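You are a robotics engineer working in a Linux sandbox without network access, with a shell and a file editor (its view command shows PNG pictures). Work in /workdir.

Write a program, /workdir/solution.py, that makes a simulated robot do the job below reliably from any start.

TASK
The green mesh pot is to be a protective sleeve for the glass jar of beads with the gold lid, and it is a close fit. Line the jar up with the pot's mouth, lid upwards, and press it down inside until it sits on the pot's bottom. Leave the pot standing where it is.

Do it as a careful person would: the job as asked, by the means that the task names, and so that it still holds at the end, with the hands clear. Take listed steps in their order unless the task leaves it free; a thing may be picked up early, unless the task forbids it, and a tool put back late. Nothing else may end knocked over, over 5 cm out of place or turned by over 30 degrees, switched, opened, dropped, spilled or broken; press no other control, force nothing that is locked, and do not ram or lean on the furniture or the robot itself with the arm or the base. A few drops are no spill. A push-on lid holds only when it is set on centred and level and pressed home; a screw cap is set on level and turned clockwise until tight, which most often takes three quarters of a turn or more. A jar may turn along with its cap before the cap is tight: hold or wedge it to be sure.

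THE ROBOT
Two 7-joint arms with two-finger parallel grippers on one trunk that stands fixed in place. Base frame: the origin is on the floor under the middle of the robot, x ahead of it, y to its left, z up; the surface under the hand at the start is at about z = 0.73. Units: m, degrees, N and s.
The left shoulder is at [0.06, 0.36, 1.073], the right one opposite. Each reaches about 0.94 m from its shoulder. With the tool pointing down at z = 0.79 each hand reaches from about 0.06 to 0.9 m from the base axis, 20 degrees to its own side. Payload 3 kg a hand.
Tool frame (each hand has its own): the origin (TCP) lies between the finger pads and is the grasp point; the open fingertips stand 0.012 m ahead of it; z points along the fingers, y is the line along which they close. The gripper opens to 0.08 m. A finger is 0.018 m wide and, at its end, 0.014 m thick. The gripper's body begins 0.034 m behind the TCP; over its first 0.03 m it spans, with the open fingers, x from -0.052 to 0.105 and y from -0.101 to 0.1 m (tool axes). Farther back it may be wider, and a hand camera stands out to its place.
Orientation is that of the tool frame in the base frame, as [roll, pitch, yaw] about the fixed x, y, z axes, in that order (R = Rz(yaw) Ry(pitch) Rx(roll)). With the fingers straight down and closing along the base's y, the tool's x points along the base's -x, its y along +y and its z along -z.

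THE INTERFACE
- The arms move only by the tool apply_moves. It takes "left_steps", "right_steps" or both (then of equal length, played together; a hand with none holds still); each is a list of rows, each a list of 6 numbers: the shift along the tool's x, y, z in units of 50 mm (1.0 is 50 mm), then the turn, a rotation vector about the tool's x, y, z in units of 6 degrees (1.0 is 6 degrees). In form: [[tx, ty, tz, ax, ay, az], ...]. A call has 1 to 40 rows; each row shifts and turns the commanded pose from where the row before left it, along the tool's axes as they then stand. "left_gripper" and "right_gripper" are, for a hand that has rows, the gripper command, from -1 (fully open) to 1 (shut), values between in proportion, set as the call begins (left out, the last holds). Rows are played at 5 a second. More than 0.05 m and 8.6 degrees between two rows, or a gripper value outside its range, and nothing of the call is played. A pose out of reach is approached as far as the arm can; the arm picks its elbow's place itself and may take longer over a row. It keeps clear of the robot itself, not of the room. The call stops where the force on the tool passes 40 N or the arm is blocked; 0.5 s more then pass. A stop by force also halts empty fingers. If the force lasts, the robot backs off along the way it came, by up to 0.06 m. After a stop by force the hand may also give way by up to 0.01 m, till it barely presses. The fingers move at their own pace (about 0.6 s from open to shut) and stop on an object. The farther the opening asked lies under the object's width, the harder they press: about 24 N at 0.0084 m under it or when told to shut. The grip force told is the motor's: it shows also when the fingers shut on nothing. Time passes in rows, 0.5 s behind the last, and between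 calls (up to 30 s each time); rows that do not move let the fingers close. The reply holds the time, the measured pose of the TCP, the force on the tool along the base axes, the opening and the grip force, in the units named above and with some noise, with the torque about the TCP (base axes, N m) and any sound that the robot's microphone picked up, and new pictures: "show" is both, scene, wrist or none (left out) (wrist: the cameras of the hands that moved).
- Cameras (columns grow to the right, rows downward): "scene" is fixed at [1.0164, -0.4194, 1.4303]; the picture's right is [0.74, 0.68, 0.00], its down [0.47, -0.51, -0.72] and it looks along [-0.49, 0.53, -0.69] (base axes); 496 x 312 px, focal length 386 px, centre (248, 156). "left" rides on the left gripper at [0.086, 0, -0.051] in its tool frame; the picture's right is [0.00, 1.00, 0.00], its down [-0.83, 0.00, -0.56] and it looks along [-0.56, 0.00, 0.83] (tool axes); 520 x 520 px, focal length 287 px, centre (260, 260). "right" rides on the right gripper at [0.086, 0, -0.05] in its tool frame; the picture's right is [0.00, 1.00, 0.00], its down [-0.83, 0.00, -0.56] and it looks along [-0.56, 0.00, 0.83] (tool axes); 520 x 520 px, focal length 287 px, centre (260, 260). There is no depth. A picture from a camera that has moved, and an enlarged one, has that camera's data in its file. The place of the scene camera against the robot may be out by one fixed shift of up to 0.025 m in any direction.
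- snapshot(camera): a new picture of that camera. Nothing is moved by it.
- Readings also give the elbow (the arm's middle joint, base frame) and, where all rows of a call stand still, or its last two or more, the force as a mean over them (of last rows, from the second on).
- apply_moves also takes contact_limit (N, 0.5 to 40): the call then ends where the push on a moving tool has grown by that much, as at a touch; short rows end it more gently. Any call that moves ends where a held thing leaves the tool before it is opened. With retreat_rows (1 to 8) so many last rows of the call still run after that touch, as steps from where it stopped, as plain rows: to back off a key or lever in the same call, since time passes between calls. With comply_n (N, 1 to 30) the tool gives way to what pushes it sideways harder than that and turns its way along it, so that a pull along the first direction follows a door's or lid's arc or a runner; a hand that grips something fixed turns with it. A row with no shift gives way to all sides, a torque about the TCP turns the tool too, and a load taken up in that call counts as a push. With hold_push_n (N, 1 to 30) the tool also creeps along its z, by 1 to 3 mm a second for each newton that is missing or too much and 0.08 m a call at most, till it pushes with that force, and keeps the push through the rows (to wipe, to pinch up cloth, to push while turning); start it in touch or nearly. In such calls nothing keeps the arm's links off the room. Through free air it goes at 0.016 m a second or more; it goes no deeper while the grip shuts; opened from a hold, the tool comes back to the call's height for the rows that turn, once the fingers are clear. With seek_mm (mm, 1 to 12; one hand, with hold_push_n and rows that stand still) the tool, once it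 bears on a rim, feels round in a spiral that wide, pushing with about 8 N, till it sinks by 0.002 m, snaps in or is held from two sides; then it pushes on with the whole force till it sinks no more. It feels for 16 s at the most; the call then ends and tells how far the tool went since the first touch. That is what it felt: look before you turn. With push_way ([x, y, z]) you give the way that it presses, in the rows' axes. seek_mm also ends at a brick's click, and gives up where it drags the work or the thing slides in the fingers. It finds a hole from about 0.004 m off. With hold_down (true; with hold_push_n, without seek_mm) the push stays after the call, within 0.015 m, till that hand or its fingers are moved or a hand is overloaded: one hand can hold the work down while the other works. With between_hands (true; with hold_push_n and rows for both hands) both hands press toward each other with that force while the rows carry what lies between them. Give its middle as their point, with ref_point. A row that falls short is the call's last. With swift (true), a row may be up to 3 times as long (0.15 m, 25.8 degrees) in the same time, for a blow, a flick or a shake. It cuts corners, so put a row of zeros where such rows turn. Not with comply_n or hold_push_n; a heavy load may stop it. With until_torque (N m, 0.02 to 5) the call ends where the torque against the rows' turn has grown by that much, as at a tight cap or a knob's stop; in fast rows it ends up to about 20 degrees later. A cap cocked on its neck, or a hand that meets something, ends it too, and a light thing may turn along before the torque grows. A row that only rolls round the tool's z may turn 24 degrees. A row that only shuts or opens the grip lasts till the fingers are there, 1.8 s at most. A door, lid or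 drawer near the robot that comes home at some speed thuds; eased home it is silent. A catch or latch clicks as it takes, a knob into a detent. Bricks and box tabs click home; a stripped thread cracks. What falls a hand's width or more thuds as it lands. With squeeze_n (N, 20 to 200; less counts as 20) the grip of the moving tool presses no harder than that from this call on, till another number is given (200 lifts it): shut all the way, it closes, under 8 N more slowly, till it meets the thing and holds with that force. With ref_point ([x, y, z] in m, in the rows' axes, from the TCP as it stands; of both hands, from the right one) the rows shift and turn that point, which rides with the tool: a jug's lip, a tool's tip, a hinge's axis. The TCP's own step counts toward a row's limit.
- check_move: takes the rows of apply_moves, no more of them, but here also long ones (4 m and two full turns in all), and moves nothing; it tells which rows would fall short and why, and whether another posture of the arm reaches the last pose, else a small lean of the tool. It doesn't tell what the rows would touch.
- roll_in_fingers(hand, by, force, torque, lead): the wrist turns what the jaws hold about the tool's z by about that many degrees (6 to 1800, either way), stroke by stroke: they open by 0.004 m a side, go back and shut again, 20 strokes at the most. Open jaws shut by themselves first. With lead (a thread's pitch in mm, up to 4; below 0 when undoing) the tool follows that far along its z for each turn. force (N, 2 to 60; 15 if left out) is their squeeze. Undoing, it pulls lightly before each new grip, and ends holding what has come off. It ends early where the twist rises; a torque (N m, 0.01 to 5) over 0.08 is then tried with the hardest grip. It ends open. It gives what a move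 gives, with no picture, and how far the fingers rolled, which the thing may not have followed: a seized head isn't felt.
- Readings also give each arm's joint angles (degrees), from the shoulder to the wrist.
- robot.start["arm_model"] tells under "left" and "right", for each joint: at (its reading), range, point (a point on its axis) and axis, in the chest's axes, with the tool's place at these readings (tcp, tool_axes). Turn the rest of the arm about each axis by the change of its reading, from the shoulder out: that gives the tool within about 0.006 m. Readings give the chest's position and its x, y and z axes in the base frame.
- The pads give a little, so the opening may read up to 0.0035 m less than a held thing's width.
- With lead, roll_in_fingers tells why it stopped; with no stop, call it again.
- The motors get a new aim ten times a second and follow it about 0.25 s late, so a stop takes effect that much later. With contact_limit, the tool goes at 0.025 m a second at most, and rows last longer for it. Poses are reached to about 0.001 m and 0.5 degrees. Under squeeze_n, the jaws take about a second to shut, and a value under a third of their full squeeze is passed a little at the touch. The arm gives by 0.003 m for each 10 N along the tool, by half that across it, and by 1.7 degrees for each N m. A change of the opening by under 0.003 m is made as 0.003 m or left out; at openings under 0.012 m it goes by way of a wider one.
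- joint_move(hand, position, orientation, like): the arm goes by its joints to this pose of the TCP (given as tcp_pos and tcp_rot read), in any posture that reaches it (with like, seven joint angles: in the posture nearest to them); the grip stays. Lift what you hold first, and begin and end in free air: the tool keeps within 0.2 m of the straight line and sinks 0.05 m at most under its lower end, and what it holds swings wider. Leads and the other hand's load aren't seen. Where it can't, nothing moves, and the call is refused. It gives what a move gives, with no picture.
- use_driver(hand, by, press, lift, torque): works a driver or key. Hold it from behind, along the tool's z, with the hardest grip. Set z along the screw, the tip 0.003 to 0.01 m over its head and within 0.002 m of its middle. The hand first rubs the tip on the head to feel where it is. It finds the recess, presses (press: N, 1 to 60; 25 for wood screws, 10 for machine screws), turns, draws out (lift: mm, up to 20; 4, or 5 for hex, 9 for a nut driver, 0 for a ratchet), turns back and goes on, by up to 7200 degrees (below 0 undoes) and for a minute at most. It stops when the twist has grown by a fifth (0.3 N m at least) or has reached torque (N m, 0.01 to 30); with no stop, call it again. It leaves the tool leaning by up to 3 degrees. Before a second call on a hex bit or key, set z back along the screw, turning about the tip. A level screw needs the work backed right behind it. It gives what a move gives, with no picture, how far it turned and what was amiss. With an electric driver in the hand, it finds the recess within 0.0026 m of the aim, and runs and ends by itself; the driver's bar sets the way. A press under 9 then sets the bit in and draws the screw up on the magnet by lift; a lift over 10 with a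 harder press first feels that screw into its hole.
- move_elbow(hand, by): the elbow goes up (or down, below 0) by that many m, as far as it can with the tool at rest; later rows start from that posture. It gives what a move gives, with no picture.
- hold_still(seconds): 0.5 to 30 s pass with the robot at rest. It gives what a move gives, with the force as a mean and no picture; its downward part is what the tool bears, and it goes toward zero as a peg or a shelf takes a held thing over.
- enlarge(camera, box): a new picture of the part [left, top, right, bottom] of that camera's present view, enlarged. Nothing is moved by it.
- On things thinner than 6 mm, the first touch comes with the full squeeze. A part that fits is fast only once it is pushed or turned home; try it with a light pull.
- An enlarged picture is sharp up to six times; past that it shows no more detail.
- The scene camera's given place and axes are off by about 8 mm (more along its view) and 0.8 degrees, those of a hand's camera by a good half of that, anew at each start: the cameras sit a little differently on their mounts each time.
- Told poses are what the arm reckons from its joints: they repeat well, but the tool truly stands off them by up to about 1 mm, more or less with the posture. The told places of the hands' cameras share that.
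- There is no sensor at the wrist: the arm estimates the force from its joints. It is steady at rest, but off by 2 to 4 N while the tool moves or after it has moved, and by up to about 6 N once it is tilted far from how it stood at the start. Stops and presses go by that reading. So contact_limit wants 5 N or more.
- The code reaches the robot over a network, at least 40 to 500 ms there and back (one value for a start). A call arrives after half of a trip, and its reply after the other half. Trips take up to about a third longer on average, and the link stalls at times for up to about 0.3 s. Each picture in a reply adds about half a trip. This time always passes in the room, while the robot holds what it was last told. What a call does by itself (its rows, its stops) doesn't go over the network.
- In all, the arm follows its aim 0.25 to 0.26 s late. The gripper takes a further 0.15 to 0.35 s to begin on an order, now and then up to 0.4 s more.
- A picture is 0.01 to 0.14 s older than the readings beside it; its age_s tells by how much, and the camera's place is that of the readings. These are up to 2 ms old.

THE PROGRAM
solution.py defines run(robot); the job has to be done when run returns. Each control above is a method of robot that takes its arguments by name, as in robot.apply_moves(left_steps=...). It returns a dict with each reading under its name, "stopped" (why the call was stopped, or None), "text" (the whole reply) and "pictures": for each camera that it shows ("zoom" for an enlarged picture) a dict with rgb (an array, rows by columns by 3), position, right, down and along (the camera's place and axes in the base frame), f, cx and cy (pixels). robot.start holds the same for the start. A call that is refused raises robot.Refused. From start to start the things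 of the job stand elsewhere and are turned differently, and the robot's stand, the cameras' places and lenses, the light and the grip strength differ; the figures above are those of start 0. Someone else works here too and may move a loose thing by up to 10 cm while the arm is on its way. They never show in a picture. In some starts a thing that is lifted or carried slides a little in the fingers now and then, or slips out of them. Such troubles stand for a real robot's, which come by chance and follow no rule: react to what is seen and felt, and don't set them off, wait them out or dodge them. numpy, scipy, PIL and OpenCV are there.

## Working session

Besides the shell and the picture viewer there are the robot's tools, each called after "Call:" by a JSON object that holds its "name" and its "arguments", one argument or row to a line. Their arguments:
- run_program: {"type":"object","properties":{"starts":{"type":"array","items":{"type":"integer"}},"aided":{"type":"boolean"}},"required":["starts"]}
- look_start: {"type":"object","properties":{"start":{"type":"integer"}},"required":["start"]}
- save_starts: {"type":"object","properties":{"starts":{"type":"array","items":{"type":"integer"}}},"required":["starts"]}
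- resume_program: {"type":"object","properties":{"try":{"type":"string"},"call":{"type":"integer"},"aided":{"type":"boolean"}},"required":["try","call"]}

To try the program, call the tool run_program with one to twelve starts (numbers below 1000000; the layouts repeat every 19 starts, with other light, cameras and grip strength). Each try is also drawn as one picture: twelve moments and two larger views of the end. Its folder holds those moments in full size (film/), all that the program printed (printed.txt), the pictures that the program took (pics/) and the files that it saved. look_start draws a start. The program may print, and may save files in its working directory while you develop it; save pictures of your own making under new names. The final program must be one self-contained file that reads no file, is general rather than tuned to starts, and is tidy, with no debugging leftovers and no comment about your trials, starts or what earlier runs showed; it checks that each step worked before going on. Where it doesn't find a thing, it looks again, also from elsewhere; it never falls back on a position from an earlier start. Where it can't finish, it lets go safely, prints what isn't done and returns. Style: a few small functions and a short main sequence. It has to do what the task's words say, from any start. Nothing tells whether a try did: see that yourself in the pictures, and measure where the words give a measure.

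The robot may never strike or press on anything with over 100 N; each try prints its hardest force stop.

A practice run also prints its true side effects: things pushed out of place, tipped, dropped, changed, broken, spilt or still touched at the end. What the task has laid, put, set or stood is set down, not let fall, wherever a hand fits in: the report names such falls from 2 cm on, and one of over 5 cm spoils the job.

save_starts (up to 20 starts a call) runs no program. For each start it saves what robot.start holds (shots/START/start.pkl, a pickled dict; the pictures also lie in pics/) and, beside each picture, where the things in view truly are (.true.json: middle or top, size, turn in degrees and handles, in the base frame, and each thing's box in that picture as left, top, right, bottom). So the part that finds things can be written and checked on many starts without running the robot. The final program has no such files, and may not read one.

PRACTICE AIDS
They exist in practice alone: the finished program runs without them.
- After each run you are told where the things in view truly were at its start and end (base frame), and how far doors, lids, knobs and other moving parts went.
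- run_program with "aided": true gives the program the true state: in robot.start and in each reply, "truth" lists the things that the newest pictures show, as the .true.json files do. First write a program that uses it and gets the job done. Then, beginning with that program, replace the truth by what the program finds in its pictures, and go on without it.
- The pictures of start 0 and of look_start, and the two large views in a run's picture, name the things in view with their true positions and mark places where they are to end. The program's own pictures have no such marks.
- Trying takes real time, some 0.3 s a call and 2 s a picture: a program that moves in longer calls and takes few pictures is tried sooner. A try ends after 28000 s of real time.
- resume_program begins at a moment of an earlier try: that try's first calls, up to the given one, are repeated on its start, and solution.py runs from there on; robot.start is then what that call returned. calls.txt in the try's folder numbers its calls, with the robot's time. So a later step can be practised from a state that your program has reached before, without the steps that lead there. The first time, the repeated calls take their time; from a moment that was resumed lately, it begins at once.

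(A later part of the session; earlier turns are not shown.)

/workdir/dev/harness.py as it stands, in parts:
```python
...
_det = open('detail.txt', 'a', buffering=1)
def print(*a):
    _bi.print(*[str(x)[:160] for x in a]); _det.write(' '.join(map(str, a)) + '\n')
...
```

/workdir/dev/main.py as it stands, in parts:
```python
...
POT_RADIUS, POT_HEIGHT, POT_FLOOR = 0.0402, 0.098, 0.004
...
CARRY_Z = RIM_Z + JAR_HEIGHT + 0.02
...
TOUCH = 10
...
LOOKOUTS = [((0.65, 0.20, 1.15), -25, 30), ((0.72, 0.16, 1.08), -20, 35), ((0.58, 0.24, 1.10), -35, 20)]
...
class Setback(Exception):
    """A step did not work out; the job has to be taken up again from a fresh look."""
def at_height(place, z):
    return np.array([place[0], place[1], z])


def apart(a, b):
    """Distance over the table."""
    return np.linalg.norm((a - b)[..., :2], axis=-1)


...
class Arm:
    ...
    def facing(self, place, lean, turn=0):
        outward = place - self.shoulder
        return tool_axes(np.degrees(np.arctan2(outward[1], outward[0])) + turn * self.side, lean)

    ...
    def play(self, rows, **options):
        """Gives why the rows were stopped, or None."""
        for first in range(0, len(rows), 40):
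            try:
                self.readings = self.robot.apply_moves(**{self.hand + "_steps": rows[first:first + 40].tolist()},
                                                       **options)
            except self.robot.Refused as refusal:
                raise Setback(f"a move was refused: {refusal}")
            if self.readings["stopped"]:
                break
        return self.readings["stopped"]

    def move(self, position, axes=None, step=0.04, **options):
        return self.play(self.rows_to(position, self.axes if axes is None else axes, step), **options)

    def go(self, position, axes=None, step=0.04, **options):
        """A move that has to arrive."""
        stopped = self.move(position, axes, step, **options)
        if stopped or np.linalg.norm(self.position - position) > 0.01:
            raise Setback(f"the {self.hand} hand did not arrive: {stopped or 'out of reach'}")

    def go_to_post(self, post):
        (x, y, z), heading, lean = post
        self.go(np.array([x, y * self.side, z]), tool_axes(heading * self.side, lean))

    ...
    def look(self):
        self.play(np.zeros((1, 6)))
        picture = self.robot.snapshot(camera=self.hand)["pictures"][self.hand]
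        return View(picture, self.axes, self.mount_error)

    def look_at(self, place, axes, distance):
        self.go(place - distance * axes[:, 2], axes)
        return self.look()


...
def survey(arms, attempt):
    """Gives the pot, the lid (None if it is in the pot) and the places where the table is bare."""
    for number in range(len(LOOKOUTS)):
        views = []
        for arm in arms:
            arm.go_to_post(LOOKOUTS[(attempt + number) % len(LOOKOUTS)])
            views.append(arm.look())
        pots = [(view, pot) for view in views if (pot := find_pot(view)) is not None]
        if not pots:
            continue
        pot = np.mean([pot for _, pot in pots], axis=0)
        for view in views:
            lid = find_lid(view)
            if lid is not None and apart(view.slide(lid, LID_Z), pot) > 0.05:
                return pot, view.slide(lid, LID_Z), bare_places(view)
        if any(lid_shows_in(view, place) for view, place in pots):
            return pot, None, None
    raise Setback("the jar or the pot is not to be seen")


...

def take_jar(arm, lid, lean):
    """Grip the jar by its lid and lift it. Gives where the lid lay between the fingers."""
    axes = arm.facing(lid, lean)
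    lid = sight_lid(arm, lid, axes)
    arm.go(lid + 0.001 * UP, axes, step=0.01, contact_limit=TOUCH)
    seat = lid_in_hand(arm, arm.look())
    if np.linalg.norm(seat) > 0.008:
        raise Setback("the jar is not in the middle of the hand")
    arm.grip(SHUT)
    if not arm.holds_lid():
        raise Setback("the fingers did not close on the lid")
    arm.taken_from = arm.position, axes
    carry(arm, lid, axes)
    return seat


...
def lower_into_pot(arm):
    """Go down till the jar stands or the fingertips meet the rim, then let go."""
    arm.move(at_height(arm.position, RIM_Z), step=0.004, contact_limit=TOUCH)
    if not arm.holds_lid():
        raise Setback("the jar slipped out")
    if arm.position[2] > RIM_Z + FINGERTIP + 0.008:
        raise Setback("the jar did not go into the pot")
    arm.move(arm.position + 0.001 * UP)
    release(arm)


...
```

Call:
{"name": "run_program", "arguments": {
  "starts": [23],
  "aided": true
}}

```text
start 23: the program ran to its end; ended at 84 s after 43 calls; force stops 0; side effects: none; picture: runs/010_start23/film.png
truly, at the start (base frame, m): bead jar middle [0.692, 0.177, 0.776], turned -104.0 degrees; hook pot middle [0.598, -0.082, 0.779], turned -15.0 degrees; lid middle [0.692, 0.177, 0.819], turned -104.0 degrees; woven pouch middle [0.715, -0.376, 0.748]; gold strap middle [0.734, -0.402, 0.76]; gold strap end middle [0.62, -0.388, 0.732]; gold ribbon middle [0.777, -0.258, 0.731]; ribbon spool middle [0.856, -0.243, 0.765], turned 32.0 degrees; crochet hook middle [0.81, -0.217, 0.732], turned -90.0 degrees; woven pouch middle [0.643, -0.497, 0.747]; pressing board middle [0.675, 0.44, 0.741], turned -90.0 degrees; rainbow yarn hank middle [0.907, -0.334, 0.737], turned -90.0 degrees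; weaving comb middle [0.926, -0.248, 0.732], turned -90.0 degrees; royal blue yarn hank middle [0.943, -0.358, 0.738], turned -90.0 degrees; leather tag middle [0.855, 0.194, 0.731], turned -82.0 degrees; yarn strand middle [0.934, -0.388, 0.736]
truly, at the end (base frame, m): bead jar middle [0.598, -0.082, 0.78], turned -127.0 degrees; hook pot middle [0.598, -0.082, 0.779], turned -15.0 degrees; woven pouch middle [0.643, -0.497, 0.747]; gold strap end middle [0.62, -0.388, 0.732]; pressing board middle [0.675, 0.44, 0.741], turned -90.0 degrees; gold strap middle [0.734, -0.402, 0.76]; woven pouch middle [0.715, -0.376, 0.748]
truly, parts that move: eyelet press ram slides from 0 (shut) to 22 (open) mm: -0 at the start, -0 to -0 on the way, -0 at the end
Done: the jar sits on the pot's bottom, lid upwards.
```

```bash
cd /workdir && cut -c1-210 runs/010_start23/detail.txt
```

```text
      truth bead jar [0.692, 0.177, 0.776] tilt 0
      truth hook pot [0.598, -0.082, 0.779] tilt 0
   7.1 l go/go_to_post/survey n32 [0.65, 0.2007, 1.1502] [-179.9, -30.1, -25.3] F[-0.1, 1.0, -1.1] w0.08 
   8.1 l look/survey n1 [0.65, 0.2007, 1.15] [180.0, -30.1, -25.0] F[0.0, 0.8, -1.3] w0.08 
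      truth bead jar [0.692, 0.177, 0.776] tilt 0
      truth hook pot [0.598, -0.082, 0.779] tilt 0
  15.7 r go/go_to_post/survey n32 [0.6505, -0.1999, 1.1499] [179.7, -29.9, 25.4] F[-0.6, -0.1, -1.0] w0.08 
  16.7 r look/survey n1 [0.6503, -0.2001, 1.1502] [179.8, -29.9, 25.1] F[-0.2, -0.1, -0.9] w0.08 
      truth bead jar [0.692, 0.177, 0.776] tilt 0
      truth hook pot [0.598, -0.082, 0.779] tilt 0
  20.2 r go/go_to_post/make_way n7 [0.5499, -0.4193, 1.1487] [-179.9, -20.0, 0.2] F[0.2, 0.5, -1.3] w0.08 
  24.1 l go/look_at/sight_lid n16 [0.6925, 0.1781, 0.9359] [-179.9, 0.0, 74.1] F[0.8, -0.3, 0.3] w0.08 
  25.1 l look/look_at/sight_lid/take_jar n1 [0.6923, 0.1782, 0.9358] [-180.0, 0.0, 74.0] F[1.3, -0.5, 0.1] w0.08 
      truth bead jar [0.692, 0.177, 0.776] tilt 0
      truth hook pot [0.598, -0.082, 0.779] tilt 0
  29.3 l go/look_at/sight_lid n14 [0.6916, 0.1778, 0.9356] [-179.9, 0.1, -16.2] F[2.1, 1.2, -0.3] w0.08 
  30.3 l look/look_at/sight_lid/take_jar n1 [0.6915, 0.1776, 0.9357] [-179.9, 0.1, -16.1] F[2.3, 0.8, -0.8] w0.08 
      truth bead jar [0.692, 0.177, 0.776] tilt 0
      truth hook pot [0.598, -0.082, 0.779] tilt 0
  32.1 l go/look_at/sight_lid n2 [0.6933, 0.1779, 0.877] [-179.9, 0.1, -16.0] F[0.8, -0.4, -0.6] w0.08 
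  33.0 l look/look_at/sight_lid/take_jar n1 [0.6932, 0.1779, 0.8766] [-179.9, 0.1, -16.1] F[0.9, -0.9, -0.8] w0.08 
      truth bead jar [0.692, 0.177, 0.776] tilt 0
      truth hook pot [0.598, -0.082, 0.779] tilt 0
  36.4 l go/take_jar n5 [0.6926, 0.1763, 0.8273] [-179.9, 0.1, -16.1] F[1.7, -1.1, -1.0] w0.08 
  37.4 l look/take_jar n1 [0.6926, 0.1764, 0.8273] [-179.9, 0.1, -16.1] F[1.9, -1.0, -1.0] w0.08 
      truth bead jar [0.692, 0.177, 0.776] tilt 0
      truth hook pot [0.598, -0.082, 0.779] tilt 0
  40.0 l grip/take_jar n1 [0.6926, 0.1767, 0.8262] [179.7, 0.1, -16.0] F[1.3, 1.1, -0.3] w0.0534 
  42.0 l go/carry/take_jar n6 [0.6922, 0.1761, 0.9447] [-179.7, -0.3, -16.1] F[1.8, 0.2, -2.7] w0.0534 
  45.6 l go/carry/line_up n14 [0.6002, -0.081, 0.9442] [179.9, -0.2, -38.9] F[0.3, -0.2, -2.2] w0.0534 
  46.6 l look/line_up n1 [0.5998, -0.0801, 0.9446] [180.0, -0.2, -38.9] F[1.6, -0.5, -2.2] w0.0534 
      truth bead jar [0.599, -0.08, 0.895] tilt 0
      truth hook pot [0.598, -0.082, 0.779] tilt 0
  48.5 l go/carry/line_up n1 [0.5986, -0.0825, 0.9441] [179.7, 0.3, -39.4] F[0.8, 0.1, -2.3] w0.0534 
  55.2 l lower_into_pot n30 [0.5985, -0.0836, 0.8405] [-180.0, 0.0, -39.4] F[1.2, -1.1, -0.1] w0.0534 stopped in row 29 (left hand): the force on the tool changed by as much as was asked; the 
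  56.1 l lower_into_pot n1 [0.5974, -0.0834, 0.8408] [-180.0, 0.0, -39.4] F[2.0, -1.4, -1.4] w0.0534 
  57.5 l grip/release/lower_into_pot n1 [0.5975, -0.0835, 0.841] [-180.0, 0.0, -39.4] F[1.9, -0.2, -0.2] w0.0684 
  59.4 l release/lower_into_pot n6 [0.5986, -0.0827, 0.9441] [179.9, 0.0, -39.4] F[0.8, 0.0, -1.1] w0.0684 
  60.8 l grip/release/lower_into_pot n1 [0.5984, -0.0829, 0.9443] [179.9, 0.0, -39.4] F[0.7, -0.1, -1.2] w0.08 
  61.7 r go/go_to_post/make_way n1 [0.5499, -0.4205, 1.1498] [-180.0, -20.0, 0.3] F[-0.4, -0.5, 0.1] w0.08 
  62.7 l go/look_at/see_jar_in_pot n1 [0.5976, -0.0816, 0.9382] [179.9, 0.0, -39.4] F[-0.4, -0.5, -1.3] w0.08 
  63.6 l look/look_at/see_jar_in_pot/press_home n1 [0.5975, -0.0816, 0.9384] [179.9, 0.0, -39.4] F[-0.4, -0.5, -1.3] w0.08 
      truth bead jar [0.597, -0.082, 0.78] tilt 0
      truth hook pot [0.598, -0.082, 0.779] tilt 0
  66.3 l grip/press_home n1 [0.5975, -0.0816, 0.9383] [179.9, 0.0, -39.4] F[-0.3, -0.5, -1.3] w0.0 
  70.1 l go/press_home n8 [0.5979, -0.0823, 0.8618] [-180.0, 0.0, -39.4] F[0.1, 0.0, -0.7] w0.0 
  74.1 l press_home n18 [0.599, -0.0832, 0.8429] [-180.0, 0.1, -39.4] F[1.0, 1.5, 1.7] w0.0 stopped in row 16 (left hand): the force on the tool changed by as much as was asked; the 
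  75.5 l go/press_home n3 [0.5971, -0.0812, 0.9436] [-180.0, 0.0, -39.4] F[1.8, -0.1, -1.5] w0.0 
  77.0 l grip/press_home n1 [0.5971, -0.0816, 0.9436] [179.9, 0.1, -39.4] F[1.8, 0.3, -1.3] w0.08 
  78.0 l go/look_at/see_jar_in_pot n1 [0.5981, -0.0829, 0.9375] [179.9, 0.1, -39.4] F[0.3, 0.5, -1.1] w0.08 
  78.9 l look/look_at/see_jar_in_pot/press_home n1 [0.5981, -0.0829, 0.9376] [179.9, 0.1, -39.4] F[0.5, 0.2, -1.2] w0.08 
      truth bead jar [0.598, -0.082, 0.78] tilt 0
      truth hook pot [0.598, -0.082, 0.779] tilt 0
  83.5 l go/go_to_post n14 [0.5501, 0.4205, 1.1507] [-179.9, -20.2, 0.0] F[0.5, -1.2, -1.7] w0.08 
Done: the jar sits on the pot's bottom, lid upwards.
```

View /workdir/runs/010_start23/film.png

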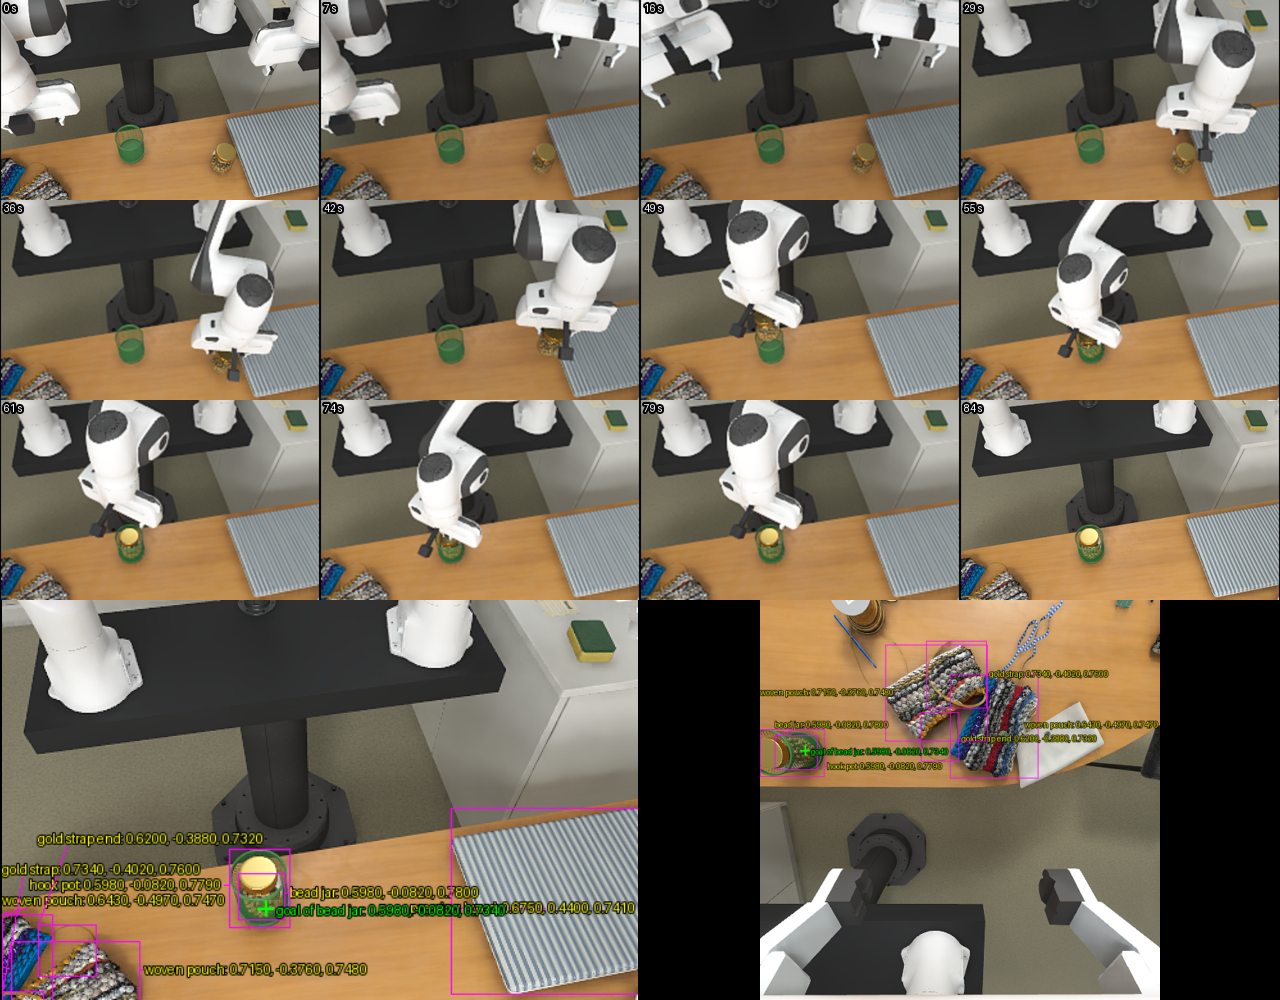

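Call:
{"name": "run_program", "arguments": {
  "starts": [41,33,27,38,32,30],
  "aided": true
}}

```text
start 41: the program ran to its end; ended at 157 s after 89 calls; force stops 0; side effects: none; picture: runs/011_start41/film.png
truly, at the start (base frame, m): bead jar middle [0.901, 0.029, 0.776], turned -17.0 degrees; hook pot middle [0.686, -0.092, 0.779], turned 31.0 degrees; gold strap end middle [0.67, -0.388, 0.732]; woven pouch middle [0.765, -0.376, 0.748]; gold strap middle [0.784, -0.402, 0.76]; woven pouch middle [0.693, -0.497, 0.747]; pressing board middle [0.725, 0.44, 0.741], turned -90.0 degrees; lid middle [0.901, 0.029, 0.819], turned -17.0 degrees; gold ribbon middle [0.827, -0.258, 0.731]
truly, at the end (base frame, m): bead jar middle [0.686, -0.092, 0.78], turned -29.0 degrees; hook pot middle [0.686, -0.092, 0.779], turned 31.0 degrees; woven pouch middle [0.693, -0.497, 0.747]; gold strap end middle [0.67, -0.388, 0.732]; pressing board middle [0.725, 0.44, 0.741], turned -90.0 degrees
Setback: the left hand did not arrive: stopped in row 5 (left hand): the held thing left the tool; the commanded pose is now the measured one.
Done: the jar sits on the pot's bottom, lid upwards.

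start 33: the program ran to its end; ended at 119 s after 67 calls; force stops 0; side effects: none; picture: runs/011_start33/film.png
truly, at the start (base frame, m): bead jar middle [0.805, 0.145, 0.776], turned -130.0 degrees; hook pot middle [0.843, -0.101, 0.779], turned -135.0 degrees; lid middle [0.805, 0.145, 0.819], turned -130.0 degrees; pressing board middle [0.725, 0.44, 0.741], turned -90.0 degrees; gold strap end middle [0.67, -0.388, 0.732]; woven pouch middle [0.765, -0.376, 0.748]; gold ribbon middle [0.827, -0.258, 0.731]; gold strap middle [0.784, -0.402, 0.76]; crochet hook middle [0.86, -0.217, 0.732], turned -90.0 degrees; leather tag middle [0.905, 0.194, 0.731], turned -82.0 degrees; woven pouch middle [0.693, -0.497, 0.747]
truly, at the end (base frame, m): bead jar middle [0.842, -0.102, 0.78], turned -153.0 degrees; hook pot middle [0.844, -0.101, 0.779], turned -135.0 degrees; woven pouch middle [0.693, -0.497, 0.747]; gold strap end middle [0.67, -0.388, 0.732]; pressing board middle [0.725, 0.44, 0.741], turned -90.0 degrees
truly, parts that move: eyelet press ram slides from 0 (shut) to 22 (open) mm: -0 at the start, -0 to -0 on the way, -0 at the end; eyelet press lever turns from 0 (shut) to 40 (open) degrees: -0 at the start, -0 to -0 on the way, -0 at the end
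Done: the jar sits on the pot's bottom, lid upwards.

start 27: the program ran to its end; ended at 109 s after 64 calls; force stops 0; side effects: none; picture: runs/011_start27/film.png
truly, at the start (base frame, m): bead jar middle [0.897, 0.155, 0.776], turned -112.0 degrees; hook pot middle [0.646, 0.095, 0.779], turned 18.0 degrees; gold strap end middle [0.67, -0.338, 0.732]; woven pouch middle [0.765, -0.326, 0.748]; gold ribbon middle [0.827, -0.208, 0.731]; gold strap middle [0.784, -0.352, 0.76]; crochet hook middle [0.86, -0.167, 0.732], turned -90.0 degrees
truly, at the end (base frame, m): bead jar middle [0.643, 0.097, 0.78], turned -123.0 degrees; hook pot middle [0.646, 0.095, 0.779], turned 18.0 degrees; woven pouch middle [0.693, -0.447, 0.747]; gold strap end middle [0.67, -0.338, 0.732]
truly, parts that move: eyelet press ram slides from 0 (shut) to 22 (open) mm: -0 at the start, -0 to -0 on the way, -0 at the end
Done: the jar sits on the pot's bottom, lid upwards.

start 38: the program ran to its end; ended at 81 s after 43 calls; force stops 0; side effects: none; picture: runs/011_start38/film.png
truly, at the start (base frame, m): bead jar middle [0.778, 0.176, 0.776], turned 168.0 degrees; hook pot middle [0.768, -0.121, 0.779], turned -142.0 degrees; lid middle [0.778, 0.176, 0.819], turned 168.0 degrees; pressing board middle [0.675, 0.44, 0.741], turned -90.0 degrees; gold strap end middle [0.62, -0.388, 0.732]; leather tag middle [0.855, 0.194, 0.731], turned -82.0 degrees; gold ribbon middle [0.777, -0.258, 0.731]; woven pouch middle [0.715, -0.376, 0.748]; crochet hook middle [0.81, -0.217, 0.732], turned -90.0 degrees; gold strap middle [0.734, -0.402, 0.76]; leather tag middle [0.907, 0.19, 0.731], turned -91.0 degrees;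 ribbon spool middle [0.856, -0.243, 0.765], turned 32.0 degrees; woven pouch middle [0.643, -0.497, 0.747]; leather tag middle [0.949, 0.186, 0.731], turned -100.0 degrees
truly, at the end (base frame, m): bead jar middle [0.769, -0.123, 0.78], turned 148.0 degrees; hook pot middle [0.768, -0.122, 0.779], turned -142.0 degrees; woven pouch middle [0.643, -0.497, 0.747]; gold strap end middle [0.62, -0.388, 0.732]; pressing board middle [0.675, 0.44, 0.741], turned -90.0 degrees; gold strap middle [0.734, -0.402, 0.76]; woven pouch middle [0.715, -0.376, 0.748]
truly, parts that move: eyelet press ram slides from 0 (shut) to 22 (open) mm: -0 at the start, -0 to -0 on the way, -0 at the end; eyelet press lever turns from 0 (shut) to 40 (open) degrees: -0 at the start, -0 to -0 on the way, -0 at the end
Done: the jar sits on the pot's bottom, lid upwards.

start 32: the program ran to its end; ended at 77 s after 43 calls; force stops 0; side effects: none; picture: runs/011_start32/film.png
truly, at the start (base frame, m): bead jar middle [0.822, -0.004, 0.776], turned -130.0 degrees; hook pot middle [0.563, -0.183, 0.779], turned -103.0 degrees; gold strap end middle [0.62, -0.338, 0.732]; woven pouch middle [0.643, -0.447, 0.747]; woven pouch middle [0.715, -0.326, 0.748]; gold strap middle [0.734, -0.352, 0.76]; lid middle [0.822, -0.004, 0.819], turned -130.0 degrees; leather tag middle [0.855, 0.244, 0.731], turned -82.0 degrees; gold ribbon middle [0.777, -0.208, 0.731]; leather tag middle [0.907, 0.24, 0.731], turned -91.0 degrees; dotted lining middle [0.615, -0.578, 0.733], its own corners [[0.517, -0.512, 0.733], [0.618, -0.69, 0.734], [0.703, -0.621, 0.736], [0.623, -0.489, 0.746]], 100% lying open; pressing board middle [0.675, 0.49, 0.741], turned -90.0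 degrees
truly, at the end (base frame, m): bead jar middle [0.563, -0.182, 0.78], turned -152.0 degrees; hook pot middle [0.563, -0.183, 0.779], turned -103.0 degrees; lid middle [0.563, -0.182, 0.823], turned -152.0 degrees; woven pouch middle [0.643, -0.447, 0.747]; gold strap end middle [0.62, -0.338, 0.732]; gold strap middle [0.734, -0.352, 0.76]; pressing board middle [0.675, 0.49, 0.741], turned -90.0 degrees; woven pouch middle [0.715, -0.326, 0.748]
Done: the jar sits on the pot's bottom, lid upwards.

start 30: the program ran to its end; ended at 82 s after 43 calls; force stops 0; side effects: none; picture: runs/011_start30/film.png
truly, at the start (base frame, m): bead jar middle [0.773, -0.073, 0.776], turned -42.0 degrees; hook pot middle [0.527, -0.028, 0.779], turned -23.0 degrees; gold strap end middle [0.57, -0.338, 0.732]; woven pouch middle [0.665, -0.326, 0.748]; gold strap middle [0.684, -0.352, 0.76]; woven pouch middle [0.593, -0.447, 0.747]; leather tag middle [0.805, 0.244, 0.731], turned -82.0 degrees; lid middle [0.773, -0.073, 0.819], turned -42.0 degrees; leather tag middle [0.857, 0.24, 0.731], turned -91.0 degrees; gold ribbon middle [0.727, -0.208, 0.731]; leather tag middle [0.899, 0.236, 0.731], turned -100.0 degrees; crochet hook middle [0.76, -0.166, 0.732], turned -90.0 degrees; ribbon spool middle [0.806, -0.193, 0.765], turned 32.0 degrees; pressing board middle [0.625, 0.49, 0.741], turned -90.0 degrees; dotted lining middle [0.565, -0.578, 0.733], its own corners [[0.467, -0.512, 0.733], [0.568, -0.69, 0.734], [0.653, -0.621, 0.736], [0.573, -0.489, 0.746]], 100% lying open
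truly, at the end (base frame, m): bead jar middle [0.524, -0.029, 0.78], turned -28.0 degrees; hook pot middle [0.527, -0.028, 0.779], turned -23.0 degrees; woven pouch middle [0.593, -0.447, 0.747]; gold strap middle [0.684, -0.352, 0.76]; pressing board middle [0.625, 0.49, 0.741], turned -90.0 degrees; gold strap end middle [0.57, -0.338, 0.732]; woven pouch middle [0.665, -0.326, 0.748]; dotted lining middle [0.565, -0.578, 0.733], its own corners [[0.467, -0.512, 0.733], [0.568, -0.69, 0.734], [0.653, -0.621, 0.736], [0.573, -0.489, 0.746]], 100% lying open
Done: the jar sits on the pot's bottom, lid upwards.
```

```bash
cd /workdir && grep -v 'hook pot\| look/\|go_to_post' runs/011_start41/detail.txt | cut -c1-170 | uniq | sed -n 1,75p; grep -h 'lower_into_pot n[23][0-9]\| press_home n' runs/011_*/detail.txt | cut -c1-130
```

```text
      truth bead jar [0.901, 0.029, 0.776] tilt 0
  24.5 l go/look_at/sight_lid n15 [0.8218, 0.0635, 0.9028] [135.3, 0.0, 68.7] F[1.7, -2.8, 1.5] w0.08 
      truth bead jar [0.901, 0.029, 0.776] tilt 0
  29.7 l go/look_at/sight_lid n14 [0.8252, 0.0579, 0.9032] [-179.6, -45.0, -21.7] F[0.0, -2.8, 1.5] w0.08 
      truth bead jar [0.901, 0.029, 0.776] tilt 0
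  32.4 l go/look_at/sight_lid n2 [0.8677, 0.0438, 0.8624] [-179.8, -44.9, -21.5] F[0.8, -2.2, 1.7] w0.08 
      truth bead jar [0.901, 0.029, 0.776] tilt 0
  37.4 l go/take_jar/fetch_nearer n6 [0.9, 0.0281, 0.8252] [-179.9, -44.8, -21.5] F[0.2, -2.4, 0.2] w0.08 
      truth bead jar [0.901, 0.029, 0.776] tilt 0
  40.7 l grip/take_jar/fetch_nearer n1 [0.9001, 0.0284, 0.826] [-179.9, -45.0, -21.4] F[0.3, -1.7, 0.7] w0.053 
  43.4 l go/carry/take_jar n6 [0.9002, 0.0289, 0.9451] [-179.9, -45.0, -21.5] F[1.0, -3.1, -0.1] w0.053 
  44.6 l go/carry/set_down n1 [0.9003, 0.0288, 0.9434] [-179.8, -45.0, -21.5] F[1.2, -3.5, -0.1] w0.053 
  47.6 l go/carry/set_down n8 [0.7505, 0.0275, 0.9436] [-180.0, -45.0, -25.7] F[0.4, -1.8, -0.2] w0.053 
  53.3 l set_down/fetch_nearer n25 [0.7495, 0.0278, 0.826] [179.8, -45.1, -25.6] F[-0.7, 0.1, 6.8] w0.053 
  55.1 l grip/release/set_down/fetch_nearer n1 [0.7494, 0.0277, 0.8262] [179.8, -45.1, -25.6] F[1.2, -1.9, 1.1] w0.0682 
  57.0 l release/set_down/fetch_nearer n6 [0.7485, 0.0282, 0.9385] [179.8, -45.0, -25.6] F[1.7, -2.3, 2.1] w0.0682 
  58.5 l grip/release/set_down/fetch_nearer n1 [0.7485, 0.0281, 0.939] [179.8, -45.1, -25.6] F[1.0, -2.0, 2.6] w0.08 
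  63.3 l go/look_at/sight_lid n16 [0.7503, 0.0281, 0.937] [179.8, 0.2, 64.3] F[-0.7, -1.6, 0.3] w0.08 
      truth bead jar [0.75, 0.028, 0.776] tilt 0
  68.3 l go/look_at/sight_lid n14 [0.7499, 0.0267, 0.9365] [-179.9, 0.3, -25.7] F[-1.3, -0.2, 0.7] w0.08 
      truth bead jar [0.75, 0.028, 0.776] tilt 0
  70.9 l go/look_at/sight_lid n2 [0.7486, 0.0273, 0.8757] [-179.9, 0.2, -25.6] F[0.6, 0.7, 0.8] w0.08 
      truth bead jar [0.75, 0.028, 0.776] tilt 0
  75.0 l go/take_jar n5 [0.7501, 0.0276, 0.8269] [179.9, -0.2, -25.6] F[0.0, -0.2, 1.2] w0.08 
      truth bead jar [0.75, 0.028, 0.776] tilt 0
  78.2 l grip/take_jar n1 [0.7501, 0.0277, 0.827] [179.9, -0.3, -25.6] F[0.0, -0.2, 1.2] w0.053 
  79.9 l go/carry/take_jar n6 [0.7497, 0.027, 0.9078] [-179.9, -0.1, -25.9] F[-0.4, -0.2, 0.7] w0.0 stopped in row 5 (left hand): the held thing left the tool; the comman
Setback: the left hand did not arrive: stopped in row 5 (left hand): the held thing left the tool; the commanded pose is now the measured one.
  81.1 l let_go_safely n2 [0.7496, 0.0275, 0.9439] [-179.9, -0.1, -25.9] F[0.4, -0.2, 0.9] w0.0 
  82.8 l grip/let_go_safely n1 [0.7496, 0.0274, 0.9438] [-179.9, -0.1, -25.9] F[0.0, 0.1, 0.7] w0.08 
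  83.7 r let_go_safely n1 [0.5503, -0.4195, 1.1503] [-179.9, -19.8, 0.4] F[-0.2, -0.1, -1.7] w0.08 
  84.6 r grip/let_go_safely n1 [0.5503, -0.4195, 1.1503] [-179.9, -19.8, 0.4] F[-0.1, -0.1, -1.7] w0.08 
      truth bead jar [0.75, 0.024, 0.776] tilt 0
  99.6 l go/look_at/sight_lid n14 [0.747, 0.0235, 0.9362] [179.8, 0.0, 63.8] F[-0.8, -0.4, 0.7] w0.08 
      truth bead jar [0.75, 0.024, 0.776] tilt 0
 104.5 l go/look_at/sight_lid n14 [0.7495, 0.0236, 0.936] [179.8, 0.0, -26.1] F[-0.8, 0.1, -0.9] w0.08 
      truth bead jar [0.75, 0.024, 0.776] tilt 0
 107.2 l go/look_at/sight_lid n2 [0.749, 0.0238, 0.8772] [179.9, 0.0, -26.0] F[0.3, 0.9, -0.3] w0.08 
      truth bead jar [0.75, 0.024, 0.776] tilt 0
 111.5 l go/take_jar n5 [0.749, 0.023, 0.8266] [-179.8, 0.0, -26.0] F[-1.7, 0.1, 0.3] w0.08 
      truth bead jar [0.75, 0.024, 0.776] tilt 0
 114.7 l grip/take_jar n1 [0.7497, 0.0234, 0.8268] [179.8, 0.2, -26.0] F[-1.4, 0.1, 0.8] w0.053 
 116.8 l go/carry/take_jar n6 [0.7488, 0.0229, 0.9437] [179.9, 0.2, -26.0] F[-0.4, -0.3, -0.7] w0.053 
 119.7 l go/carry/line_up n7 [0.683, -0.0925, 0.9433] [-179.8, -0.3, -35.6] F[-0.2, -1.3, -1.6] w0.053 
      truth bead jar [0.683, -0.092, 0.893] tilt 1
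 122.4 l go/carry/line_up n1 [0.6847, -0.0923, 0.9443] [-179.8, -0.3, -36.1] F[-0.2, -1.0, -1.3] w0.053 
 129.0 l lower_into_pot n30 [0.6856, -0.0928, 0.8401] [-180.0, -0.1, -36.1] F[0.5, 0.1, 0.6] w0.053 stopped in row 30 (left hand): the force on the tool changed by as muc
 130.6 l lower_into_pot n1 [0.6849, -0.092, 0.841] [-179.9, -0.1, -36.1] F[-0.1, 0.3, -1.7] w0.053 
 132.0 l grip/release/lower_into_pot n1 [0.6852, -0.0921, 0.8418] [-179.9, -0.1, -36.1] F[-0.7, -0.1, 0.3] w0.0682 
 133.9 l release/lower_into_pot n6 [0.6853, -0.0919, 0.9431] [-179.9, -0.1, -36.1] F[-0.2, 0.2, -0.6] w0.0682 
 135.0 l grip/release/lower_into_pot n1 [0.6853, -0.0922, 0.9433] [-179.9, -0.1, -36.1] F[-0.2, 0.3, -0.5] w0.08 
 136.8 l go/look_at/see_jar_in_pot n1 [0.6846, -0.0928, 0.9383] [-179.9, -0.2, -36.1] F[-0.6, 1.0, -0.7] w0.08 
      truth bead jar [0.686, -0.092, 0.78] tilt 0
 140.1 l grip/press_home n1 [0.6845, -0.0927, 0.9382] [-179.9, -0.1, -36.1] F[-0.6, 1.1, -0.9] w0.0 
 143.8 l go/press_home n8 [0.685, -0.0928, 0.8617] [179.9, 0.3, -35.8] F[-0.5, -0.2, -0.5] w0.0 
 147.9 l press_home n18 [0.6854, -0.0928, 0.8429] [179.9, -0.2, -35.7] F[-0.1, -0.5, 1.4] w0.0 stopped in row 17 (left hand): the force on the tool changed by as much as 
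 149.4 l go/press_home n3 [0.6848, -0.093, 0.9436] [-179.9, 0.0, -36.3] F[-0.7, 0.1, 0.6] w0.0 
 150.9 l grip/press_home n1 [0.6848, -0.0933, 0.9434] [-179.9, 0.0, -36.3] F[-0.6, 0.1, 0.3] w0.08 
 151.9 l go/look_at/see_jar_in_pot n1 [0.6849, -0.0922, 0.9374] [-179.9, 0.0, -35.7] F[-0.9, 1.4, 0.4] w0.08 
      truth bead jar [0.686, -0.092, 0.78] tilt 0
Done: the jar sits on the pot's bottom, lid upwards.
  84.4 l lower_into_pot n29 [0.6449, 0.0965, 0.8404] [-180.0, 0.1, -24.0] F[2.0, -0.3, 1.3] w0.0528 stopped in row 29 (left hand):
 101.3 l press_home n18 [0.6451, 0.0937, 0.8427] [180.0, -0.2, -24.5] F[0.2, 0.7, 2.6] w0.0 stopped in row 15 (left hand): the for
  54.6 r lower_into_pot n30 [0.5254, -0.0291, 0.8404] [180.0, -0.4, 36.1] F[0.3, 0.6, 1.0] w0.0532 stopped in row 29 (right hand):
  73.0 r press_home n18 [0.528, -0.0276, 0.8429] [179.9, 0.1, 35.1] F[1.1, -0.4, 2.0] w0.0 stopped in row 15 (right hand): the for
  50.4 l lower_into_pot n29 [0.5617, -0.1827, 0.8421] [180.0, -20.6, -47.2] F[0.3, 0.9, 1.4] w0.0527 stopped in row 28 (left hand)
  67.8 l press_home n18 [0.5627, -0.1824, 0.8423] [179.9, -0.1, -47.2] F[0.7, 0.3, 1.6] w0.0 stopped in row 16 (left hand): the fo
  92.0 r lower_into_pot n30 [0.8416, -0.1025, 0.842] [-179.9, -15.4, 17.6] F[1.6, -1.5, 1.0] w0.0531 stopped in row 30 (right hand
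 110.1 r press_home n18 [0.8432, -0.1032, 0.8439] [179.6, -10.0, 18.6] F[-1.2, -2.0, 1.5] w0.0 stopped in row 16 (right hand): the
  53.3 l lower_into_pot n30 [0.7685, -0.1225, 0.8419] [-180.0, -20.2, -33.9] F[-0.1, 0.8, 0.8] w0.0526 stopped in row 30 (left han
  72.0 l press_home n18 [0.7702, -0.122, 0.8449] [-180.0, -25.4, -34.4] F[-0.2, 0.9, 2.5] w0.0 stopped in row 17 (left hand): the 
 129.0 l lower_into_pot n30 [0.6856, -0.0928, 0.8401] [-180.0, -0.1, -36.1] F[0.5, 0.1, 0.6] w0.053 stopped in row 30 (left hand):
 147.9 l press_home n18 [0.6854, -0.0928, 0.8429] [179.9, -0.2, -35.7] F[-0.1, -0.5, 1.4] w0.0 stopped in row 17 (left hand): the 
```

```bash
cd /workdir && python - <<'EOF'
s=open('dev/main.py').read()
def rep(a,b,n=1):
    global s
    assert s.count(a)==n,(a,s.count(a))
    s=s.replace(a,b)
rep('''                raise Setback(f"a move was refused: {refusal}")''','''                return f"refused: {refusal}"''')
rep('''def take_jar(arm, lid, lean):
    """Grip the jar by its lid and lift it. Gives where the lid lay between the fingers."""
    axes = arm.facing(lid, lean)
''','''def grip_axes(arm, lid, pot, lean):
    """The hand's axes at the jar, turned if need be so that the open fingers pass the pot."""
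    for turn in (0, 45, 90):
        axes = arm.facing(lid, lean, turn)
        fingers = lid + np.outer([-0.047, 0.047], axes[:, 1])
        if apart(fingers, pot).min() > POT_RADIUS + 0.02:
            break
    return axes


def take_jar(arm, lid, pot, lean):
    """Grip the jar by its lid and lift it. Gives where the lid lay between the fingers."""
    axes = grip_axes(arm, lid, pot, lean)
''')
rep('take_jar(arm, lid, lean)','take_jar(arm, lid, pot, lean)',2)
rep('RIM_Z), step=0.004, contact_limit=TOUCH)','RIM_Z), step=0.003, contact_limit=TOUCH)')
rep('''        views = []
        for arm in arms:
            arm.go_to_post(LOOKOUTS[(attempt + number) % len(LOOKOUTS)])
            views.append(arm.look())
''','''        views = [arm.look_from(LOOKOUTS[(attempt + number) % len(LOOKOUTS)]) for arm in arms]
''')
rep('''    def look_at(self''','''    def look_from(self, post):
        self.go_to_post(post)
        return self.look()

    def look_at(self''')
open('dev/main.py','w').write(s)
EOF
cat > dev/inject.py <<'EOF'


_KEY = {}
_survey, _lower, _line, _run2, _carry = survey, lower_into_pot, line_up, run, carry
def survey(arms, attempt):
    pot, lid, bare = _survey(arms, attempt)
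    _det.write('SURVEY %s pot %s lid %s\n' % (attempt, pot, lid))
    m = _KEY['m']
    if attempt == 0 and m == 'potnear': pot = pot + [0.09, 0, 0]
    if attempt == 0 and m == 'potside': pot = pot + [0.0, 0.09, 0]
    if attempt == 0 and m == 'lid': lid = lid + [-0.05, 0.07, 0]
    if attempt == 1 and m == 'lid': pot = pot + [-0.09, 0, 0]
    return pot, lid, bare
def lower_into_pot(arm):
    if _KEY['m'] == 'rim' and not _KEY.get('done'):
        _KEY['done'] = 1; arm.go(arm.position + [0.0, 0.025, 0])
    _lower(arm)
    if _KEY['m'] in ('potside', 'potnear'): raise Setback('injected after insertion')
def line_up(arm, pot, lean, seat):
    if _KEY['m'] == 'drop' and not _KEY.get('done'):
        _KEY['done'] = 1
        mid = arm.position + 0.3 * (at_height(pot, CARRY_Z) - arm.position)
        arm.move(mid, step=0.02, **{arm.hand + '_gripper': -0.7})
    return _line(arm, pot, lean, seat)
def run(robot):
    j = thing_xy = [t for t in robot.start['truth'] if t['name'] == 'bead jar'][0]['centre']
    _KEY['m'] = MODES.get(round(j[0], 3), 'none'); print('mode', _KEY['m'])
    _run2(robot)
EOF
(cat dev/main.py dev/harness.py dev/inject.py; echo "MODES={0.548:'potnear',0.749:'potside',0.557:'lid',0.69:'rim',0.718:'drop'}") > solution.py
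```

```text
(no output)
```

Call:
{"name": "run_program", "arguments": {
  "starts": [20,21,24,25,26],
  "aided": true
}}

```text
start 20: the program ran to its end; ended at 142 s after 87 calls; force stops 0; side effects: none; picture: runs/012_start20/film.png
truly, at the start (base frame, m): bead jar middle [0.548, -0.128, 0.776], turned 82.0 degrees; hook pot middle [0.65, -0.026, 0.779], turned -91.0 degrees; lid middle [0.548, -0.128, 0.819], turned 82.0 degrees; gold strap end middle [0.57, -0.388, 0.732]; pressing board middle [0.625, 0.44, 0.741], turned -90.0 degrees; leather tag middle [0.805, 0.194, 0.731], turned -82.0 degrees; woven pouch middle [0.665, -0.376, 0.748]; woven pouch middle [0.593, -0.497, 0.747]; gold strap middle [0.684, -0.402, 0.76]
truly, at the end (base frame, m): bead jar middle [0.649, -0.027, 0.78], turned 85.0 degrees; hook pot middle [0.651, -0.026, 0.779], turned -91.0 degrees; woven pouch middle [0.593, -0.497, 0.747]; gold strap middle [0.684, -0.402, 0.76]; pressing board middle [0.625, 0.44, 0.741], turned -90.0 degrees; gold strap end middle [0.57, -0.388, 0.732]; woven pouch middle [0.665, -0.376, 0.748]
truly, parts that move: eyelet press lever turns from 0 (shut) to 40 (open) degrees: -0 at the start, -0 to -0 on the way, -0 at the end; eyelet press ram slides from 0 (shut) to 22 (open) mm: -0 at the start, -0 to -0 on the way, -0 at the end
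mode potnear
Setback: the pot is not where it was seen.
Setback: injected after insertion.
Done: the jar sits on the pot's bottom, lid upwards.

start 21: the program ran to its end; ended at 142 s after 94 calls; force stops 0; side effects: none; picture: runs/012_start21/film.png
truly, at the start (base frame, m): bead jar middle [0.749, 0.053, 0.776], turned -71.0 degrees; hook pot middle [0.796, -0.071, 0.779], turned 107.0 degrees; lid middle [0.749, 0.053, 0.819], turned -71.0 degrees; gold strap end middle [0.67, -0.388, 0.732]; pressing board middle [0.725, 0.44, 0.741], turned -90.0 degrees; woven pouch middle [0.765, -0.376, 0.748]
truly, at the end (base frame, m): bead jar middle [0.796, -0.073, 0.78], turned -80.0 degrees; hook pot middle [0.797, -0.07, 0.779], turned 107.0 degrees; woven pouch middle [0.693, -0.497, 0.747]; gold strap end middle [0.67, -0.388, 0.732]; pressing board middle [0.725, 0.44, 0.741], turned -90.0 degrees
mode potside
Setback: the left hand did not arrive: out of reach.
Setback: injected after insertion.
Done: the jar sits on the pot's bottom, lid upwards.

start 24: the program ran to its end; ended at 112 s after 60 calls; force stops 0; side effects: none; picture: runs/012_start24/film.png
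truly, at the start (base frame, m): bead jar middle [0.557, 0.069, 0.776], turned 31.0 degrees; hook pot middle [0.764, -0.055, 0.779], turned 138.0 degrees; lid middle [0.557, 0.069, 0.819], turned 31.0 degrees; woven pouch middle [0.665, -0.326, 0.748]; gold strap end middle [0.57, -0.338, 0.732]; gold ribbon middle [0.727, -0.208, 0.731]; gold strap middle [0.684, -0.352, 0.76]; pressing board middle [0.625, 0.49, 0.741], turned -90.0 degrees; crochet hook middle [0.76, -0.167, 0.732], turned -90.0 degrees; ribbon spool middle [0.806, -0.193, 0.765], turned 32.0 degrees; leather tag middle [0.805, 0.244, 0.731], turned -82.0 degrees; woven pouch middle [0.593, -0.447, 0.747]; leather tag middle [0.857, 0.24, 0.731], turned -91.0 degrees; weaving comb middle [0.876, -0.198, 0.732], turned -90.0 degrees; rainbow yarn hank middle [0.857, -0.284, 0.737], turned -90.0 degrees
truly, at the end (base frame, m): bead jar middle [0.762, -0.057, 0.78], turned 17.0 degrees; hook pot middle [0.765, -0.056, 0.779], turned 138.0 degrees; woven pouch middle [0.593, -0.447, 0.747]; gold strap middle [0.684, -0.352, 0.76]; pressing board middle [0.625, 0.49, 0.741], turned -90.0 degrees; gold strap end middle [0.57, -0.338, 0.732]; woven pouch middle [0.665, -0.326, 0.748]; dotted lining middle [0.565, -0.578, 0.733], its own corners [[0.467, -0.512, 0.733], [0.568, -0.69, 0.734], [0.653, -0.621, 0.736], [0.573, -0.489, 0.746]], 100% lying open
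truly, parts that move: eyelet press lever turns from 0 (shut) to 40 (open) degrees: -0 at the start, -0 to -0 on the way, -0 at the end; eyelet press ram slides from 0 (shut) to 22 (open) mm: -0 at the start, -0 to -0 on the way, -0 at the end
mode lid
Setback: the jar is not where it was seen.
Done: the jar sits on the pot's bottom, lid upwards.

start 25: the program ran to its end; ended at 126 s after 83 calls; force stops 0; side effects: none; picture: runs/012_start25/film.png
truly, at the start (base frame, m): bead jar middle [0.69, 0.04, 0.776], turned 27.0 degrees; hook pot middle [0.637, -0.064, 0.779], turned 84.0 degrees; lid middle [0.69, 0.04, 0.819], turned 27.0 degrees; woven pouch middle [0.665, -0.376, 0.748]; gold ribbon middle [0.727, -0.258, 0.731]; gold strap middle [0.684, -0.402, 0.76]; crochet hook middle [0.76, -0.217, 0.732], turned -90.0 degrees; gold strap end middle [0.57, -0.388, 0.732]; ribbon spool middle [0.806, -0.243, 0.765], turned 32.0 degrees; pressing board middle [0.625, 0.44, 0.741], turned -90.0 degrees; woven pouch middle [0.593, -0.497, 0.747]; leather tag middle [0.805, 0.194, 0.731], turned -82.0 degrees; weaving comb middle [0.876, -0.248, 0.732], turned -90.0 degrees; rainbow yarn hank middle [0.857, -0.334, 0.737], turned -90.0 degrees
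truly, at the end (base frame, m): bead jar middle [0.638, -0.064, 0.78], turned 17.0 degrees; hook pot middle [0.638, -0.065, 0.779], turned 84.0 degrees; woven pouch middle [0.593, -0.497, 0.747]; gold strap middle [0.684, -0.402, 0.76]; pressing board middle [0.625, 0.44, 0.741], turned -90.0 degrees; gold strap end middle [0.57, -0.388, 0.732]; woven pouch middle [0.665, -0.376, 0.748]
truly, parts that move: eyelet press lever turns from 0 (shut) to 40 (open) degrees: -0 at the start, -0 to -0 on the way, -0 at the end; eyelet press ram slides from 0 (shut) to 22 (open) mm: -0 at the start, -0 to -0 on the way, -0 at the end
mode rim
Setback: the jar did not go into the pot.
Done: the jar sits on the pot's bottom, lid upwards.

start 26: the program ran to its end; ended at 111 s after 70 calls; force stops 0; side effects: none; picture: runs/012_start26/film.png
truly, at the start (base frame, m): bead jar middle [0.718, 0.098, 0.776], turned -140.0 degrees; hook pot middle [0.598, -0.057, 0.779], turned 71.0 degrees; lid middle [0.718, 0.098, 0.819], turned -140.0 degrees; woven pouch middle [0.715, -0.326, 0.748]; gold strap middle [0.734, -0.352, 0.76]; gold strap end middle [0.62, -0.338, 0.732]; gold ribbon middle [0.777, -0.208, 0.731]; pressing board middle [0.675, 0.49, 0.741], turned -90.0 degrees; crochet hook middle [0.81, -0.166, 0.732], turned -90.0 degrees; ribbon spool middle [0.856, -0.193, 0.765], turned 32.0 degrees; woven pouch middle [0.643, -0.447, 0.747]; leather tag middle [0.855, 0.244, 0.731], turned -82.0 degrees
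truly, at the end (base frame, m): bead jar middle [0.596, -0.055, 0.78], turned -154.0 degrees; hook pot middle [0.598, -0.057, 0.779], turned 71.0 degrees; woven pouch middle [0.643, -0.447, 0.747]; gold strap end middle [0.62, -0.338, 0.732]; pressing board middle [0.675, 0.49, 0.741], turned -90.0 degrees; gold strap middle [0.734, -0.352, 0.76]; woven pouch middle [0.715, -0.326, 0.748]
mode drop
Setback: the jar slipped out.
Done: the jar sits on the pot's bottom, lid upwards.
```

```bash
cd /workdir && cat dev/main.py dev/harness.py > solution.py
```

```text
(no output)
```

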